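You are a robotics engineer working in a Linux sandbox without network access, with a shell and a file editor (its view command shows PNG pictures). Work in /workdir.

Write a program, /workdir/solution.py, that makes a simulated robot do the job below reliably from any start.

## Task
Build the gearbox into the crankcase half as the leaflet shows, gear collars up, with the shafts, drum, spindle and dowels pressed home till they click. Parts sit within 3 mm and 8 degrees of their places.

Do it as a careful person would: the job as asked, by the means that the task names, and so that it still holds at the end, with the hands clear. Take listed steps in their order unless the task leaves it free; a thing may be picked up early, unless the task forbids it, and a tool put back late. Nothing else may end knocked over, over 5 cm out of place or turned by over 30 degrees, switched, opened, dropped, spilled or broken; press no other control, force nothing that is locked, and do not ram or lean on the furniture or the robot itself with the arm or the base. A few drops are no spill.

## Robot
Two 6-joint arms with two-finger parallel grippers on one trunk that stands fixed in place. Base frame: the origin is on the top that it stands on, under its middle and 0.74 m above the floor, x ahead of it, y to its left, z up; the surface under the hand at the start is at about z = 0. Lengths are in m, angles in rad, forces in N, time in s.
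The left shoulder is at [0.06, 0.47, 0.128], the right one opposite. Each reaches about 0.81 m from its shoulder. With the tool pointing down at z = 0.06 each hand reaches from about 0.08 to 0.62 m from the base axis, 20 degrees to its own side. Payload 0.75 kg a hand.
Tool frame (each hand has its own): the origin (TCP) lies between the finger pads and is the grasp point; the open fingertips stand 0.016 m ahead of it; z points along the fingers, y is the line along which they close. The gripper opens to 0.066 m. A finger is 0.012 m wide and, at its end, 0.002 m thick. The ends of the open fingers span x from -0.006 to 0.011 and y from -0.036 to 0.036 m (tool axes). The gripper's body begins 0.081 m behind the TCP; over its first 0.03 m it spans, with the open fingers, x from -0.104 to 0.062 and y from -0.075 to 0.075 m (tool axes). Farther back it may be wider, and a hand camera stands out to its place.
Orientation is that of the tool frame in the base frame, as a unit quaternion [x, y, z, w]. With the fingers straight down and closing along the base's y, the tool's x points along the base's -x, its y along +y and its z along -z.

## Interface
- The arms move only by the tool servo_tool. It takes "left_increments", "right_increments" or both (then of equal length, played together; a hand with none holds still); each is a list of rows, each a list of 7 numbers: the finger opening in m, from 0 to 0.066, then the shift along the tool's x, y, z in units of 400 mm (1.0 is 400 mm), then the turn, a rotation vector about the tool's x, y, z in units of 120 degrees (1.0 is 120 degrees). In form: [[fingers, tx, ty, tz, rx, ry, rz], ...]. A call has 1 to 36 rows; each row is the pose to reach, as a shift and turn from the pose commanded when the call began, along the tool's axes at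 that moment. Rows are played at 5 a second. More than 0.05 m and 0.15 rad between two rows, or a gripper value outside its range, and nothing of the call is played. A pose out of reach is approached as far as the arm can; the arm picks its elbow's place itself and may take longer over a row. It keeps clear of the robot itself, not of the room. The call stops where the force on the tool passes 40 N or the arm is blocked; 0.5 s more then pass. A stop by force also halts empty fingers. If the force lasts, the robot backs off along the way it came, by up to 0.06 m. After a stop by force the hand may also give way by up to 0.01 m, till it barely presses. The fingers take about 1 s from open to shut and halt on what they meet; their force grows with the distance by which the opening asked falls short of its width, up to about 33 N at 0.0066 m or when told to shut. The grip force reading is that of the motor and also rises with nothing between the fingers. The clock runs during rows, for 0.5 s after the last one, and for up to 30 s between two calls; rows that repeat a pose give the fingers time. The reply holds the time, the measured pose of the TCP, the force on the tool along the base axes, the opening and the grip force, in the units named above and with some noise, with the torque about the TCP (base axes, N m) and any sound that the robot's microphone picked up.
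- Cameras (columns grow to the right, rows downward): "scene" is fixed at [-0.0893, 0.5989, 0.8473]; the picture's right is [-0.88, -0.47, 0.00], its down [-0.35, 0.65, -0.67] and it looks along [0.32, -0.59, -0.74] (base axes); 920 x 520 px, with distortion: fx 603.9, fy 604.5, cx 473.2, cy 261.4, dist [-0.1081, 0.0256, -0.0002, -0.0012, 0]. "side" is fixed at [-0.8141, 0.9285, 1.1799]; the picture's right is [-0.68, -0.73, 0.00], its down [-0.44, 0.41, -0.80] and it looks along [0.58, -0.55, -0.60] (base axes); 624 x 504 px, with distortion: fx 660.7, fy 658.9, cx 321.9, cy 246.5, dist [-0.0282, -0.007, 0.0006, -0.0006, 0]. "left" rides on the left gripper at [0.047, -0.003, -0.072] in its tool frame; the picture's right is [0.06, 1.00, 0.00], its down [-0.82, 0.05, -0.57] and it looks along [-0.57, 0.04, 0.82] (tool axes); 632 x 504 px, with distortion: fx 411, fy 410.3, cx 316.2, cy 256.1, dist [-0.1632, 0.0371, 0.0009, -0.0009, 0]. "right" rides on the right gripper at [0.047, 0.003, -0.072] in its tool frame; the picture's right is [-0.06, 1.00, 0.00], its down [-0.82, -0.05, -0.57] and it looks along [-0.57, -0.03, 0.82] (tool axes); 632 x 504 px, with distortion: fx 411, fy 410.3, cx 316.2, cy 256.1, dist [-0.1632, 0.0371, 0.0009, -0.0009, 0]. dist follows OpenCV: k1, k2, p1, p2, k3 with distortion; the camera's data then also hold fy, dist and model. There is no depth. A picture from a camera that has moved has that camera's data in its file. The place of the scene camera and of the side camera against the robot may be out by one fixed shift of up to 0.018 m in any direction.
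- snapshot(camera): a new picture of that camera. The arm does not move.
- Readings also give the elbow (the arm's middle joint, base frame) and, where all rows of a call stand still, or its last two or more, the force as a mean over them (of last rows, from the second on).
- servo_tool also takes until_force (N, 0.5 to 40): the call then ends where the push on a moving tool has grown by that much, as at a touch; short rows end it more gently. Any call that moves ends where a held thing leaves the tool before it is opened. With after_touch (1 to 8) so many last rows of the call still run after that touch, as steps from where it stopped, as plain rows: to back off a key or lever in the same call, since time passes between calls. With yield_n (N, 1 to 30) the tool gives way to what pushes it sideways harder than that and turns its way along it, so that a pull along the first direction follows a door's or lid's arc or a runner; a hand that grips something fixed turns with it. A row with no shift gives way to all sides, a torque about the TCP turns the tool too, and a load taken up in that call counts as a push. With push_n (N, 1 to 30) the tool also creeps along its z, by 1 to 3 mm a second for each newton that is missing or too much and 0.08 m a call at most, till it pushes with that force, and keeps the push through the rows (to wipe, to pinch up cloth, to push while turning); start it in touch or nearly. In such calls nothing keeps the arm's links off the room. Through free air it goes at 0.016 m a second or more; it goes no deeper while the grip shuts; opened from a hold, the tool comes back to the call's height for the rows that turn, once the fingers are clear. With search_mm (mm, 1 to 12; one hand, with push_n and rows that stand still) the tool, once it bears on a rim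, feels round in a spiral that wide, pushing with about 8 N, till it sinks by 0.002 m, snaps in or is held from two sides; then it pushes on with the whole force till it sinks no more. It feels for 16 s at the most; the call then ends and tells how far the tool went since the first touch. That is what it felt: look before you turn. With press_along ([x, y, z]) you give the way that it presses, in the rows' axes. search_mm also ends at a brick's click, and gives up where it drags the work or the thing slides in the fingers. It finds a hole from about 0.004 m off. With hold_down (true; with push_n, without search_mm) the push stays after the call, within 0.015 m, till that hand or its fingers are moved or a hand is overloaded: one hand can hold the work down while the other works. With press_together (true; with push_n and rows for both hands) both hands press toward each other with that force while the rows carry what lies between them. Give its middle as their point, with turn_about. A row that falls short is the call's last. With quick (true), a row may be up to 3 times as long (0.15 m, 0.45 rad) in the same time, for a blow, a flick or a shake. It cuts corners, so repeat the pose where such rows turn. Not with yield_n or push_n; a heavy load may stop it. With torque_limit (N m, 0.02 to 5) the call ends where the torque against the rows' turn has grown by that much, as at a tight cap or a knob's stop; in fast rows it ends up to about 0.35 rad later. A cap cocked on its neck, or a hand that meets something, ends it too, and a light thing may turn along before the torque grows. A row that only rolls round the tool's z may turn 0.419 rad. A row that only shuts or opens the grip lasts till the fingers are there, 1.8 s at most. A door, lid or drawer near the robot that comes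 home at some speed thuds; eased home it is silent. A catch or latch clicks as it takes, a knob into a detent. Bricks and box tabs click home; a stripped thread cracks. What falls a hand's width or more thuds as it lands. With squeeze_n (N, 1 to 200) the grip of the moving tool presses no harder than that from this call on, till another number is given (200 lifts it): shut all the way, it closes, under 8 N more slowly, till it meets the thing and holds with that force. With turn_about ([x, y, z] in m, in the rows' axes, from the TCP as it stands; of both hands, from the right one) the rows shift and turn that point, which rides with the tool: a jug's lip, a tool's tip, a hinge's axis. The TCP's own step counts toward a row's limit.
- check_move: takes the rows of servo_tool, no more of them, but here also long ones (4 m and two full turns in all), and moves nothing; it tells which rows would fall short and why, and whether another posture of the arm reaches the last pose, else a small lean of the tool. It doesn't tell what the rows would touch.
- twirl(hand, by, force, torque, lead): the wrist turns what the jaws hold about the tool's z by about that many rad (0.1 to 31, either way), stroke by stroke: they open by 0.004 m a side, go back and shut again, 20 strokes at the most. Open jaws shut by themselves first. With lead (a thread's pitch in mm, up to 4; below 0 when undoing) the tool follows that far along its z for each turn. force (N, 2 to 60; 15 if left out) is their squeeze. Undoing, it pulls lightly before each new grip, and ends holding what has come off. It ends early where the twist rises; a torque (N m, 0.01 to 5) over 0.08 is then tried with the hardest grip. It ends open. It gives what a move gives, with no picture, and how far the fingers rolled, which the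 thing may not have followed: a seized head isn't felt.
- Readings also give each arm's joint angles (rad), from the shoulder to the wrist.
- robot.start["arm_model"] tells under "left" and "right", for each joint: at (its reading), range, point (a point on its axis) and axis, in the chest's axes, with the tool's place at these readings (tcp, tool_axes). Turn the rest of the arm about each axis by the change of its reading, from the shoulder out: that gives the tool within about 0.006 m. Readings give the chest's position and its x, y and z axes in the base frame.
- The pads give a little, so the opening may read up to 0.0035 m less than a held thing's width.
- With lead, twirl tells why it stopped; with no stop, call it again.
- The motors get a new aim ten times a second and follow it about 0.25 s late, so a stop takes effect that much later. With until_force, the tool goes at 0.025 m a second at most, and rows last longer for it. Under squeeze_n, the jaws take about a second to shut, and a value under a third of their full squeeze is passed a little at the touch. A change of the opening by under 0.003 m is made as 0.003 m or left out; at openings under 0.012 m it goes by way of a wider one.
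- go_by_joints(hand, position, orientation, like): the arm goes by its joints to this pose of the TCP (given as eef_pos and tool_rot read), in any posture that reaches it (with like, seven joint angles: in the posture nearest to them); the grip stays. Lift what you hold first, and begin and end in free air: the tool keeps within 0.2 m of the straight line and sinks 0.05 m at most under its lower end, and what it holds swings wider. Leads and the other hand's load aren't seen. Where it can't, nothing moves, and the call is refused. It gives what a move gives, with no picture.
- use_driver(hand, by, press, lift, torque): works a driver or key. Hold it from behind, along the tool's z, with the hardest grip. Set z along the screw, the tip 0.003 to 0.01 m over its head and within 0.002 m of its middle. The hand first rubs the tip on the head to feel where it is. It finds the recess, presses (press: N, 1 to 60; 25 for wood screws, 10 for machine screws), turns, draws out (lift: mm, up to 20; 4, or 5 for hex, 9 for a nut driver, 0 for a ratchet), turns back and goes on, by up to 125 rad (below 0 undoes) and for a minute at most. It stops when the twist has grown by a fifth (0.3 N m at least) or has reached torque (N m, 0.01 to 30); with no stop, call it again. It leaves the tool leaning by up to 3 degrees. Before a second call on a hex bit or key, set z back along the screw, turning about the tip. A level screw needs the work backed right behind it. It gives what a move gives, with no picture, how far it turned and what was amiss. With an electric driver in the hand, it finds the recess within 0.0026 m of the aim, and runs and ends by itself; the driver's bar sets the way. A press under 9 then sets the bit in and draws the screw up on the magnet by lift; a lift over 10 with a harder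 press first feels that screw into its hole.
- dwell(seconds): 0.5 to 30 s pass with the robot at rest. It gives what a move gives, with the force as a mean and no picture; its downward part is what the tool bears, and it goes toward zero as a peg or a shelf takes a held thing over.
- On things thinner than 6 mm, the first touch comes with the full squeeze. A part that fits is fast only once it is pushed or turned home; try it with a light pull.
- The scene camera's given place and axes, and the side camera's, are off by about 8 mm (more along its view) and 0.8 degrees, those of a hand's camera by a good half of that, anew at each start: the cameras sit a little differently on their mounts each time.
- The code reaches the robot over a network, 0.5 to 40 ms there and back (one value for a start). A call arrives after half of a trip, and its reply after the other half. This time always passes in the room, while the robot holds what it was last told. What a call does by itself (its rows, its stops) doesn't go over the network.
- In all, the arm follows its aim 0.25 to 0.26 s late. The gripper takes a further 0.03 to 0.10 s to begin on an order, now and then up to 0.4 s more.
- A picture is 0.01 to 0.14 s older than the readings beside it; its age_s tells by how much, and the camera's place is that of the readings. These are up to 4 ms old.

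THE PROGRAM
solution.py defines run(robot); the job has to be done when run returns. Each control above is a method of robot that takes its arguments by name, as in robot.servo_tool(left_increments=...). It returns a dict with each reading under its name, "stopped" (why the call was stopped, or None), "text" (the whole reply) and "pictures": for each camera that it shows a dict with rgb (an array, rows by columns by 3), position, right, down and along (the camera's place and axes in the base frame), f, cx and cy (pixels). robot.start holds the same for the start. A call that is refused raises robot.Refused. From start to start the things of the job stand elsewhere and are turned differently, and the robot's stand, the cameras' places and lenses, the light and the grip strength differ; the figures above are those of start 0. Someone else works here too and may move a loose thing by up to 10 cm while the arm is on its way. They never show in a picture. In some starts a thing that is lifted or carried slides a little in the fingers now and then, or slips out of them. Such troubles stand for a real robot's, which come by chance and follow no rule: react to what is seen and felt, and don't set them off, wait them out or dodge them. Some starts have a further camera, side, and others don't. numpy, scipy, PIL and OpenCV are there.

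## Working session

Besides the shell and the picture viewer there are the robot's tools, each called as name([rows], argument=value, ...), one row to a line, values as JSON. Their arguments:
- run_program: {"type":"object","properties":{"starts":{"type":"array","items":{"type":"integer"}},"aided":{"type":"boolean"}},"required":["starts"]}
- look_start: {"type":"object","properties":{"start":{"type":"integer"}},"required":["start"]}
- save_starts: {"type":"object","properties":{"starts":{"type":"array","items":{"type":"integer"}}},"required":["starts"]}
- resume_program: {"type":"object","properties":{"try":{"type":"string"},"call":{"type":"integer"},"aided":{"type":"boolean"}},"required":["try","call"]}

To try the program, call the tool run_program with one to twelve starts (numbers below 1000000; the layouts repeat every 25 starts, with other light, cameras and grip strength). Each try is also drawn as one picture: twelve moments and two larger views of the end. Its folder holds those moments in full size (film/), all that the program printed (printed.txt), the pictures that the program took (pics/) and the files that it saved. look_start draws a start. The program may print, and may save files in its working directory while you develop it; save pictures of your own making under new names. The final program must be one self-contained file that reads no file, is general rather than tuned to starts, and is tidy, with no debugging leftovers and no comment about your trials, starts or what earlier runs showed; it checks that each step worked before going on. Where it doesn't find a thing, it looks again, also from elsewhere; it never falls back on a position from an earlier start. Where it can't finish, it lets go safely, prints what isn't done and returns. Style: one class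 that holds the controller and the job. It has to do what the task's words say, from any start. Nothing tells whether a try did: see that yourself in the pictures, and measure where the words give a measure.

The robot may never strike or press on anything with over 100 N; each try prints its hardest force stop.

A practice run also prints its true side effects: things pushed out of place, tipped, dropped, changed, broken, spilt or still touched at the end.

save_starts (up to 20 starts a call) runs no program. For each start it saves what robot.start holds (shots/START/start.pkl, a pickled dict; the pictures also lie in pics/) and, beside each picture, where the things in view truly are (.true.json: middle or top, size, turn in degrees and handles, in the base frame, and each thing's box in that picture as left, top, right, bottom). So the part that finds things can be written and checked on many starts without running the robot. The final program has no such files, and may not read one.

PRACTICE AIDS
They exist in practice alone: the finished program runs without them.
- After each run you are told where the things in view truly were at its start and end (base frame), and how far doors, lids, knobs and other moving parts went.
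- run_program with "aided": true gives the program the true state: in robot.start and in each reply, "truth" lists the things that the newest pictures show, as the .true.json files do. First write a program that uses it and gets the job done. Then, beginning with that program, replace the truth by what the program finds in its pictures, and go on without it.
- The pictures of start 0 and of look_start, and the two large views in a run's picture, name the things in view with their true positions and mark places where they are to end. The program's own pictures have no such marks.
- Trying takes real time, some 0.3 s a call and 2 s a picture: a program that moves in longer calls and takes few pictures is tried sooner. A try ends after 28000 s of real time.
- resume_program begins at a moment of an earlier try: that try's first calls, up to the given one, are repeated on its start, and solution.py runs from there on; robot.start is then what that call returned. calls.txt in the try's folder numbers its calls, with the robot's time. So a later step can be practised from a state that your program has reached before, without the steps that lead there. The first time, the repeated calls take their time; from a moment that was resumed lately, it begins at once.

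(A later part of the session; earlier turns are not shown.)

run_program(starts=[3,7,15], aided=true)

```text
start 3: the program ran to its end; ended at 195 s after 103 calls; force stops 0; side effects: none; picture: runs/023_start3/film.png
truly, at the start (base frame, m): largest countershaft gear middle [0.168, -0.218, 0.008], turned 89.0 degrees; large countershaft gear middle [0.612, -0.259, 0.008], turned -4.0 degrees; small countershaft gear middle [0.199, -0.353, 0.008], turned 31.0 degrees; smallest countershaft gear middle [0.359, -0.424, 0.007], turned 67.0 degrees; small mainshaft gear middle [0.602, 0.341, 0.008], turned -12.0 degrees; medium mainshaft gear middle [0.251, 0.0, 0.008], turned 156.0 degrees; large mainshaft gear middle [0.145, 0.223, 0.007], turned -76.0 degrees; kick pinion middle [0.514, 0.103, 0.005], turned 34.0 degrees; shift fork middle [0.234, 0.3, 0.008], turned -140.0 degrees; shift fork middle [0.137, 0.023, 0.008], turned 93.0 degrees; thrust washer middle [0.423, -0.24, 0.025], turned -101.0 degrees; thrust washer middle [0.413, -0.295, 0.025], turned -101.0 degrees; oil strainer middle [0.366, -0.294, 0.033], turned -101.0 degrees; mainshaft middle [0.497, 0.346, 0.051], turned -91.0 degrees; countershaft middle [0.497, 0.296, 0.051], turned -91.0 degrees; shift drum middle [0.377, 0.238, 0.015], turned -48.0 degrees
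truly, at the end (base frame, m): largest countershaft gear middle [0.168, -0.218, 0.008], turned 89.0 degrees; large countershaft gear middle [0.612, -0.259, 0.008], turned -4.0 degrees; small countershaft gear middle [0.199, -0.353, 0.008], turned 31.0 degrees; smallest countershaft gear middle [0.359, -0.424, 0.007], turned 67.0 degrees; small mainshaft gear middle [0.602, 0.341, 0.008], turned -12.0 degrees; medium mainshaft gear middle [0.251, 0.0, 0.008], turned 156.0 degrees; large mainshaft gear middle [0.145, 0.223, 0.007], turned -76.0 degrees; kick pinion middle [0.514, 0.103, 0.005], turned 34.0 degrees; shift fork middle [0.234, 0.3, 0.008], turned -140.0 degrees; shift fork middle [0.137, 0.023, 0.008], turned 93.0 degrees; thrust washer middle [0.423, -0.24, 0.025], turned -101.0 degrees; thrust washer middle [0.413, -0.295, 0.025], turned -101.0 degrees; oil strainer middle [0.366, -0.294, 0.033], turned -101.0 degrees; mainshaft middle [0.375, -0.025, 0.049], turned 175.0 degrees; countershaft middle [0.496, 0.296, 0.051], turned -91.0 degrees; shift drum middle [0.377, 0.238, 0.015], turned -48.0 degrees
FAILED 0 mainshaft

start 7: the program ran to its end; ended at 561 s after 265 calls; force stops 0; side effects: none; picture: runs/023_start7/film.png
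truly, at the start (base frame, m): largest countershaft gear middle [0.228, -0.274, 0.008], turned -101.0 degrees; large countershaft gear middle [0.328, -0.31, 0.008], turned -46.0 degrees; small countershaft gear middle [0.211, -0.154, 0.008], turned -91.0 degrees; smallest countershaft gear middle [0.349, -0.214, 0.007], turned 118.0 degrees; small mainshaft gear middle [0.349, 0.237, 0.008], turned 74.0 degrees; medium mainshaft gear middle [0.595, 0.254, 0.008], turned 15.0 degrees; large mainshaft gear middle [0.262, 0.139, 0.007], turned -82.0 degrees; kick pinion middle [0.319, 0.343, 0.005], turned -36.0 degrees; shift fork middle [0.075, 0.166, 0.008], turned 20.0 degrees; shift fork middle [0.516, -0.056, 0.008], turned 15.0 degrees; thrust washer middle [0.47, -0.249, 0.025], turned -59.0 degrees; thrust washer middle [0.498, -0.297, 0.025], turned -59.0 degrees; oil strainer middle [0.463, -0.328, 0.033], turned -59.0 degrees; mainshaft middle [0.468, 0.335, 0.051], turned -100.0 degrees; countershaft middle [0.46, 0.286, 0.051], turned -100.0 degrees; shift drum middle [0.285, 0.26, 0.015], turned 55.0 degrees
truly, at the end (base frame, m): largest countershaft gear middle [0.375, -0.04, 0.048], turned 140.0 degrees; large countershaft gear middle [0.328, -0.31, 0.008], turned -46.0 degrees; small countershaft gear middle [0.211, -0.154, 0.008], turned -91.0 degrees; smallest countershaft gear middle [0.349, -0.214, 0.007], turned 118.0 degrees; small mainshaft gear middle [0.349, 0.237, 0.008], turned 74.0 degrees; medium mainshaft gear middle [0.595, 0.254, 0.008], turned 15.0 degrees; large mainshaft gear middle [0.262, 0.139, 0.007], turned -82.0 degrees; kick pinion middle [0.319, 0.343, 0.005], turned -36.0 degrees; shift fork middle [0.075, 0.166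, 0.008], turned 20.0 degrees; shift fork middle [0.516, -0.056, 0.008], turned 15.0 degrees; thrust washer middle [0.47, -0.249, 0.025], turned -59.0 degrees; thrust washer middle [0.498, -0.297, 0.025], turned -59.0 degrees; oil strainer middle [0.463, -0.328, 0.033], turned -59.0 degrees; mainshaft middle [0.375, 0.0, 0.073], turned 120.0 degrees; countershaft middle [0.375, -0.04, 0.073], turned -148.0 degrees; shift drum middle [0.285, 0.26, 0.015], turned 55.0 degrees
FAILED 3 small mainshaft gear

start 15: the program ran to its end; ended at 234 s after 142 calls; force stops 0; side effects: gear mainshaft is still touched; picture: runs/023_start15/film.png
truly, at the start (base frame, m): largest countershaft gear middle [0.149, -0.251, 0.008], turned 114.0 degrees; large countershaft gear middle [0.407, -0.406, 0.008], turned 36.0 degrees; small countershaft gear middle [0.295, -0.431, 0.008], turned -76.0 degrees; smallest countershaft gear middle [0.323, -0.221, 0.007], turned 4.0 degrees; small mainshaft gear middle [0.525, 0.105, 0.008], turned 28.0 degrees; medium mainshaft gear middle [0.168, 0.013, 0.008], turned -69.0 degrees; large mainshaft gear middle [0.24, 0.305, 0.007], turned 129.0 degrees; kick pinion middle [0.688, 0.263, 0.005], turned -22.0 degrees; shift fork middle [0.404, 0.263, 0.008], turned -26.0 degrees; shift fork middle [0.618, 0.299, 0.008], turned -107.0 degrees; thrust washer middle [0.513, -0.246, 0.025], turned -112.0 degrees; thrust washer middle [0.492, -0.298, 0.025], turned -112.0 degrees; oil strainer middle [0.446, -0.288, 0.033], turned -112.0 degrees; mainshaft middle [0.477, 0.345, 0.051], turned -84.0 degrees; countershaft middle [0.482, 0.295, 0.051], turned -84.0 degrees; shift drum middle [0.317, 0.217, 0.015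], turned -133.0 degrees
truly, at the end (base frame, m): largest countershaft gear middle [0.149, -0.251, 0.008], turned 114.0 degrees; large countershaft gear middle [0.407, -0.406, 0.008], turned 36.0 degrees; small countershaft gear middle [0.295, -0.431, 0.008], turned -76.0 degrees; smallest countershaft gear middle [0.323, -0.221, 0.007], turned 4.0 degrees; small mainshaft gear middle [0.525, 0.105, 0.008], turned 28.0 degrees; medium mainshaft gear middle [0.168, 0.013, 0.008], turned -69.0 degrees; large mainshaft gear middle [0.24, 0.305, 0.007], turned 129.0 degrees; kick pinion middle [0.688, 0.263, 0.005], turned -22.0 degrees; shift fork middle [0.404, 0.263, 0.008], turned -26.0 degrees; shift fork middle [0.618, 0.299, 0.008], turned -107.0 degrees; thrust washer middle [0.513, -0.246, 0.025], turned -112.0 degrees; thrust washer middle [0.492, -0.298, 0.025], turned -112.0 degrees; oil strainer middle [0.446, -0.288, 0.033], turned -112.0 degrees; mainshaft middle [0.379, -0.011, 0.106], turned 133.0 degrees; countershaft middle [0.48, 0.295, 0.051], turned -83.0 degrees; shift drum middle [0.317, 0.217, 0.015], turned -133.0 degrees
FAILED 0 mainshaft
```

```bash
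cd /workdir && cut -c1-210 runs/023_start3/log.txt; echo; cut -c1-210 runs/023_start15/log.txt | head -60
```

```text
[62 69s] case [374.2  -1.4  -0. ]
[62 69s] == checkpoint 0
[62 70s] plan mainshaft [495.7 344.3  50. ] cost 1.8 left (90, 20) to [374.2  -1.4  28. ] 0s
[65 75s]    rest moved [0.9 1.3 0.7] rot [0. 0. 0.] tilt 0.0 found 0.50 truth-fit [ 0.5  0.4 -0.2] tilt 0 yaw -91.0
[67 77s]    rest moved [ 0.1 -0.3  0.4] rot [-0.  0. -0.] tilt 0.0 found 0.31 truth-fit [ 0.4  0.7 -0.6] tilt 0 yaw -91.0
[73 79s]    close_in 0.9 0.6 1.1 0.9 1.0 1.7 -> [-0.6  0.2 -1.2]
[74 79s]    fingers 0 -> 13.9 tool moved [ 0.2  0.4 -0.5]
[76 81s]    held moved [0.3 2.4 1.1] rot [ 0.4 -1.8 -0.1] tilt 2.0 found 0.33 truth-fit [ 1.4  1.3 -1.6] tilt 0 yaw -91.0
[79 85s]    held moved [-0.2  0.5 -0.4] rot [-0.2  1.3  0.1] tilt 0.9 found 0.31 truth-fit [0.5 2.8 0.5] tilt 1 yaw 120.0
[81 87s]    held moved [-0.2  0.1 -0. ] rot [ 0.1  0.3 -0. ] tilt 0.4 found 0.37 truth-fit [-0.   3.   0.1] tilt 0 yaw 120.0
[85 88s]    close_in 1.9 0.9 0.9 1.3 -> [ 0.1  0.3 -0.3]
[86 89s]    slide to z 39.0 miss [ 0.6 -0.3  0.4] F [-0. -0.  2.]
[87 89s]    slide to z 33.0 miss [ 0.4 -0.8 -1.8] F [ 2. -2.  2.]
[88 90s]    fingers 22 -> 22.0 tool moved [-0.5  0.4 -0.7]
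[90 91s]    after moved [0. 0. 0.] rot [0. 0. 0.] tilt 0.0 found 0.37 truth-fit [0.8 1.4 1.5] tilt 0 yaw 121.0
[94 95s]    close_in 1.7 1.9 0.3 -> [-0.1 -0.   1.4]
[95 96s]    slide to z 117.0 miss [-0.1  0.3 -0.2] F [ 4. -4.  1.]
[96 97s]    push [ -0.8   4.7 108.3] F [ 2. -2.  4.]
[97 97s]    push [ -0.2   8.5 105.8] F [1. 1. 7.]
[98 98s]    push [ 4.5 17.6 97.6] F [-1.  7. 12.]
[99 98s]    push [ 8.2 27.8 80.7] F [-2. 12. 10.]
[100 99s]    <servo_tool> stopped in row 3 (left hand): the held thing left the tool; the commanded pose is now the measured one | stopped in row 3 (left hand): the held thing left the tool; the commanded pose 
[100 99s]    push [-7.  15.4 65.8] F [1. 0. 3.]
[103 101s]    after moved [0. 0. 0.] rot [ 0.  0. -0.] tilt 0.0 found 0.37 truth-fit [  0.8 -23.6 -23.5] tilt 92 yaw 175.0
[103 101s] FAILED 0 mainshaft

[62 69s] case [368.9   1.4  -0.1]
[62 69s] == checkpoint 0
[62 69s] plan mainshaft [471.2 348.5  50. ] cost 1.8 left (90, 20) to [368.9   1.4  27.9] 1s
[65 75s]    rest moved [-0.4 -1.9  0.2] rot [-0.  0. -0.] tilt 0.0 found 0.40 truth-fit [ 6.3 -1.6  0.3] tilt 0 yaw -84.0
[67 76s]    rest moved [-0.1 -1.3  1.3] rot [-0.  0. -0.] tilt 0.0 found 0.29 truth-fit [ 6.4 -0.3 -1.1] tilt 0 yaw -84.0
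[71 77s]    close_in 1.2 0.4 0.7 0.9 -> [-0.2 -0.  -0.5]
[72 78s]    fingers 0 -> 14.0 tool moved [-0.5  0.6 -2.2]
[74 79s]    held moved [-0.1 -0.8  0.4] rot [0.1 0.2 0. ] tilt 0.6 found 0.30 truth-fit [ 7.2  1.9 -1.9] tilt 1 yaw -83.0
[76 83s]    held moved [0.1 0.  0.1] rot [-0.  -0.4  0. ] tilt 0.6 found 0.25 truth-fit [ 8.3 -2.6 -0.8] tilt 0 yaw 131.0
[78 85s]    held moved [0.1 0.2 0.1] rot [-0.1 -0.1  0.1] tilt 0.5 found 0.28 truth-fit [ 8.1 -3.2 -0.4] tilt 0 yaw 130.0
[81 86s]    close_in 0.6 0.5 0.4 -> [0.2 0.3 1.5]
[82 87s]    slide to z 39.0 miss [0.2 0.4 1.1] F [-0.  3.  5.]
[83 87s]    slide to z 33.0 miss [ 1.5 -2.2  7.2] F [-0.  1.  8.]
[86 89s]    held moved [0.3 0.2 0. ] rot [-0.2 -0.   0.1] tilt 0.4 found 0.25 truth-fit [ 8.  -3.  -0.9] tilt 5 yaw 131.0
[92 92s]    close_in 0.8 2.7 0.2 0.9 1.6 1.4 -> [-0.   0.2 -0.2]
[93 92s]    slide to z 39.0 miss [ 1.5 -2.   2.5] F [0. 2. 2.]
[94 93s]    slide to z 33.0 miss [ 1.3 -1.6  3.6] F [ 1. -2.  2.]
[95 94s]    slide to z 30.9 miss [ 1.  -1.4  3.7] F [1. 0. 1.]
[96 94s]    slide to z 30.9 miss [ 1.1 -1.2  2.9] F [ 3. -3.  2.]
[99 97s]    held moved [0. 0. 0.] rot [ 0. -0.  0.] tilt 0.2 found 0.18 truth-fit [ 8.1 -3.4 -0.1] tilt 3 yaw 132.0
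[106 100s]    close_in 2.8 2.5 1.2 1.3 0.8 0.7 1.1 -> [ 0.1  0.3 -0.3]
[107 101s]    slide to z 39.0 miss [ 1.4 -1.6  2.9] F [1. 0. 2.]
[108 102s]    slide to z 33.0 miss [ 2.5 -3.2  7.9] F [ 3. -2. 10.]
[111 104s]    held moved [-0.9  2.1  0.5] rot [0.1 2.4 0.1] tilt 2.0 found 0.23 truth-fit [ 7.3 -3.5 -0.9] tilt 4 yaw 132.0
[114 106s]    close_in 2.7 2.8 0.1 -> [-0.3 -0.2  2.2]
[115 107s]    slide to z 39.0 miss [ 0.1 -0.8  2.3] F [-1.  3.  4.]
[116 108s]    slide to z 33.0 miss [ 2.2 -4.1  8.4] F [ 2. -3. 11.]
[119 110s]    held moved [ 0.1 -0.1 -0.1] rot [ 0.  -0.3  0. ] tilt 0.7 found 0.24 truth-fit [ 7.8 -4.1 -1.3] tilt 5 yaw 132.0
[124 113s]    close_in 4.5 0.8 0.5 1.2 0.7 -> [ 0.2  0.2 -0.7]
[125 114s]    slide to z 39.0 miss [ 0.8 -0.5  1.4] F [ 4. -5.  3.]
[126 114s]    slide to z 33.0 miss [ 1.1 -2.3  2.5] F [ 3. -4.  2.]
[127 115s]    slide to z 30.9 miss [ 1.3 -2.2  4.5] F [ 2. -5.  2.]
[128 115s]    slide to z 30.9 miss [ 1.5 -2.4  2.7] F [ 1. -6.  3.]
[131 118s]    held moved [-1.2  1.7  0. ] rot [ 0.   2.6 -0. ] tilt 2.0 found 0.22 truth-fit [ 7.4 -4.  -0.5] tilt 3 yaw 133.0
[139 124s]    close_in 4.2 2.4 0.7 1.1 1.3 0.7 2.0 0.9 -> [ 0.5  1.2 -0.6]
[140 124s]    slide to z 39.0 miss [ 1.7 -0.2  2. ] F [-5.  8. -1.]
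[141 125s]    slide to z 33.0 miss [ 3.4 -5.2  8. ] F [ 2. -2.  7.]
[142 126s] FAILED 0 mainshaft
```

```bash
cd /workdir && grep -v "slide\|push\|close_in" runs/023_start7/log.txt | cut -c1-200
```

```text
[62 70s] case [377.4  -1.5  -0.1]
[64 74s] look_down 450.0 -14.0 250 right missing ['shift drum']
[66 77s] look_down 302.0 -70.0 250 right missing ['shift drum']
[69 81s] look_down 364.0 120.0 250 left missing ['shift drum']
[71 83s] look_down 446.0 80.0 250 left missing ['shift drum']
[73 86s] look_down 482.0 426.0 250 left missing ['shift drum']
[77 92s] look_down 706.0 -274.0 250 right missing ['shift drum']
[81 96s] look_down 308.0 446.0 250 left missing ['shift drum']
[83 101s] look_down 698.0 434.0 250 left missing ['shift drum']
[86 106s] look_down 36.0 -334.0 250 right missing ['shift drum']
[90 112s] look_down 622.0 228.0 250 left missing ['shift drum']
[92 116s] look_down 190.0 508.0 250 left missing ['shift drum']
[94 120s] look_down 12.0 106.0 250 left missing ['shift drum']
[97 124s] look_down 236.0 -378.0 250 right missing ['shift drum']
[99 128s] look_down 12.0 -74.0 250 right missing ['shift drum']
[103 135s] look_down 726.0 342.0 250 left missing ['shift drum']
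[105 139s] look_down 12.0 362.0 250 left missing ['shift drum']
[107 141s] look_down 290.0 94.0 250 left missing ['shift drum']
[109 145s] look_down 614.0 528.0 250 left missing ['shift drum']
[111 149s] look_down 8.0 184.0 250 left missing ['shift drum']
[113 152s] look_down 378.0 -2.0 290 left missing ['shift drum']
[113 154s] == checkpoint 0
[113 154s] plan mainshaft [471.4 333.2  50. ] cost 1.8 left (80, 20) to [377.4  -1.5  27.9] 0s
[115 157s]    rest moved [ 0.7  0.4 -0.3] rot [-0.  0. -0.] tilt 0.0 found 0.53 truth-fit [-4.   1.4  0.8] tilt 0 yaw -100.0
[117 159s]    rest moved [-0.1 -0.8  0.8] rot [-0.  0. -0.] tilt 0.0 found 0.36 truth-fit [-3.9  2.2 -0.1] tilt 0 yaw -100.0
[121 161s]    fingers 0 -> 14.1 tool moved [-0.1 -0.  -0.2]
[123 163s]    held moved [ 0.4  1.4 -0.1] rot [-0.7 -0.4  0.1] tilt 1.5 found 0.36 truth-fit [-3.9  1.1 -0.1] tilt 1 yaw -100.0
[125 168s]    held moved [-0.2  0.1 -0.2] rot [ 0.1  0.4 -0. ] tilt 0.5 found 0.34 truth-fit [-3.5  2.5  0.2] tilt 0 yaw 120.0
[127 169s]    held moved [-0.   0.   0.1] rot [ 0.  -0.1 -0. ] tilt 0.4 found 0.40 truth-fit [-3.5  2.3 -0. ] tilt 0 yaw 120.0
[138 175s]    fingers 22 -> 22.1 tool moved [-0.2 -0.1 -0.3]
[140 176s]    after moved [0. 0. 0.] rot [ 0. -0.  0.] tilt 0.0 found 0.40 truth-fit [-2.4  1.5  1.6] tilt 0 yaw 121.0
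[148 180s]    <servo_tool> None | heard: snap
[151 182s]    after moved [0. 0. 0.] rot [0. 0. 0.] tilt 0.0 found 0.40 truth-fit [-2.4  1.5  0.6] tilt 0 yaw 120.0
[151 182s] == checkpoint 1
[151 183s] plan countershaft [462.5 284.3  50. ] cost 4.3 left (50, 30) to [377.3 -41.5  27.9] 0s
[153 185s]    rest moved [ 0.5  0.6 -0.7] rot [0. 0. 0.] tilt 0.0 found 0.73 truth-fit [-3.9  1.2  1.2] tilt 0 yaw -100.0
[155 186s]    rest moved [-0.   0.1  0.6] rot [ 0. -0.  0.] tilt 0.0 found 0.61 truth-fit [-3.9  1.1  0.5] tilt 0 yaw -100.0
[160 189s]    fingers 0 -> 13.8 tool moved [ 0.3 -0.5  0.1]
[162 190s]    held moved [ 0.1 -0.4  0.8] rot [-0.1  1.  -0. ] tilt 1.1 found 0.50 truth-fit [-4.5  1.  -0.7] tilt 1 yaw -99.0
[164 193s]    held moved [-0.2  0.  -0.4] rot [-0.   0.3  0. ] tilt 0.0 found 0.47 truth-fit [-4.4  1.4  0.3] tilt 1 yaw -150.0
[166 195s]    held moved [-1.6  0.   0. ] rot [-0.   0.9  0. ] tilt 0.8 found 0.50 truth-fit [-3.3  1.8  0.2] tilt 2 yaw -150.0
[173 198s]    fingers 22 -> 21.8 tool moved [ 0.5  1.6 -1.3]
[175 199s]    after moved [0. 0. 0.] rot [-0. -0. -0.] tilt 0.0 found 0.50 truth-fit [-2.3  1.5  1.6] tilt 0 yaw -149.0
[183 205s]    <servo_tool> None | heard: snap
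[186 206s]    after moved [0. 0. 0.] rot [-0.  0. -0.] tilt 0.0 found 0.50 truth-fit [-2.3  1.5  0.6] tilt 0 yaw -148.0
[186 206s] == checkpoint 2
[186 208s] plan largest countershaft gear [ 229.9 -276.     8. ] cost 2.0 right (-160, 20) to [377.3 -41.5  39.9] 1s
[191 214s]    rest moved [ 0.5 -0.2  0.4] rot [0. 0. 0.] tilt 0.0 found 0.67 truth-fit [-2.4  2.2 -0.4] tilt 0 yaw -101.0
[193 215s]    rest moved [-0.1  0.1 -0. ] rot [0. 0. 0.] tilt 0.0 found 0.63 truth-fit [-2.2  2.2 -0.3] tilt 0 yaw -101.0
[197 217s]    fingers 0 -> 57.0 tool moved [-0.1 -0.3 -0.9]
[199 219s]    held moved [-1.  -0.4  0.1] rot [ 0.1 -0.1 -0.1] tilt 0.6 found 0.65 truth-fit [-2.1  1.9 -0.2] tilt 1 yaw -101.0
[201 222s]    held moved [-0.1  0.  -0. ] rot [-0. -0. -0.] tilt 0.4 found 0.66 truth-fit [-1.6  1.6 -0.2] tilt 0 yaw 139.0
[203 224s]    held moved [-0. -0. -0.] rot [-0.1  0.   0. ] tilt 0.2 found 0.67 truth-fit [-1.7  1.6 -0.4] tilt 0 yaw 139.0
[211 230s]    fingers 65 -> 64.6 tool moved [0.4 1.1 0.4]
[213 231s]    after moved [0. 0. 0.] rot [0. 0. 0.] tilt 0.0 found 0.67 truth-fit [-2.3  1.5  0.1] tilt 0 yaw 140.0
[213 231s] == checkpoint 3
[213 232s] plan small mainshaft gear [351.9 234.8   8. ] cost 2.4 left (180, 20) to [377.4  -1.5  55.9] 1s
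[217 237s]    rest moved [0. 0. 0.] rot [0. 0. 0.] tilt 0.0 found 0.27 truth-fit [-2.9  2.2  0. ] tilt 0 yaw 74.0
[218 238s]    fingers 38 -> 38.1 tool moved [-0.4 -0.4 -0.3]
[221 240s] look_down 352.0 234.0 250 left missing ['small mainshaft gear']
[223 243s] look_down 402.0 342.0 250 left missing ['small mainshaft gear']
[223 244s] plan small mainshaft gear [352.4 234.3   8. ] cost 2.4 left (180, 20) to [377.4  -1.5  55.9] 1s
[225 247s]    rest moved [0. 0. 0.] rot [0. 0. 0.] tilt 0.0 found 0.26 truth-fit [-3.4  2.7  0. ] tilt 0 yaw 74.0
[226 247s]    fingers 38 -> 38.1 tool moved [ 0.   0.  -1.5]
[229 250s] look_down 352.0 234.0 250 left missing ['small mainshaft gear']
[229 252s] plan small mainshaft gear [353.4 233.7   8. ] cost 2.4 left (180, 20) to [377.4  -1.5  55.9] 1s
[231 255s]    rest moved [0. 0. 0.] rot [0. 0. 0.] tilt 0.0 found 0.25 truth-fit [-4.4  3.3  0. ] tilt 0 yaw 74.0
[232 255s]    fingers 38 -> 38.1 tool moved [-0.4 -0.2 -0.2]
[235 258s] look_down 354.0 234.0 250 left missing ['small mainshaft gear']
[235 260s] plan small mainshaft gear [352.8 234.9   8. ] cost 2.4 left (180, 20) to [377.4  -1.5  55.9] 1s
[237 263s]    rest moved [0. 0. 0.] rot [0. 0. 0.] tilt 0.0 found 0.23 truth-fit [-3.8  2.1  0. ] tilt 0 yaw 74.0
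[238 263s]    fingers 38 -> 38.1 tool moved [-0.4 -0.2 -0.2]
[241 265s] look_down 352.0 234.0 250 left missing ['small mainshaft gear']
[241 267s] plan small mainshaft gear [352.  234.8   8. ] cost 2.4 left (180, 20) to [377.4  -1.5  55.9] 1s
[243 270s]    rest moved [0. 0. 0.] rot [0. 0. 0.] tilt 0.0 found 0.25 truth-fit [-3.   2.2  0. ] tilt 0 yaw 74.0
[244 270s]    fingers 38 -> 38.1 tool moved [-0.   0.4 -0.5]
[247 272s] look_down 352.0 234.0 250 left missing ['small mainshaft gear']
[247 274s] plan small mainshaft gear [351.8 234.4   8. ] cost 2.4 left (180, 20) to [377.4  -1.5  55.9] 1s
[249 277s]    rest moved [0. 0. 0.] rot [0. 0. 0.] tilt 0.0 found 0.26 truth-fit [-2.8  2.6  0. ] tilt 0 yaw 74.0
[250 277s]    fingers 38 -> 38.1 tool moved [-0.3 -0.1 -0.2]
[253 279s] look_down 352.0 234.0 250 left missing ['small mainshaft gear']
[253 281s] plan small mainshaft gear [352.4 234.8   8. ] cost 2.4 left (180, 20) to [377.4  -1.5  55.9] 1s
[255 283s]    rest moved [-1.7 -1.6  0.2] rot [0. 0. 0.] tilt 0.0 found 0.27 truth-fit [-1.7  3.8 -0.2] tilt 0 yaw 74.0
[257 284s]    rest moved [0. 0. 0.] rot [0. 0. 0.] tilt 0.0 found 0.22 truth-fit [-1.7  3.8 -0.2] tilt 0 yaw 74.0
[258 285s]    fingers 38 -> 38.1 tool moved [-0.5 -0.7 -0.2]
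[261 287s] look_down 350.0 234.0 250 left missing ['small mainshaft gear']
[261 289s] plan small mainshaft gear [352.1 234.3   8. ] cost 2.4 left (180, 20) to [377.4  -1.5  55.9] 1s
[263 292s]    rest moved [0. 0. 0.] rot [0. 0. 0.] tilt 0.0 found 0.24 truth-fit [-3.1  2.7  0. ] tilt 0 yaw 74.0
[264 292s]    fingers 38 -> 38.1 tool moved [ 0.1  0.7 -0.8]
[265 293s] FAILED 3 small mainshaft gear
```

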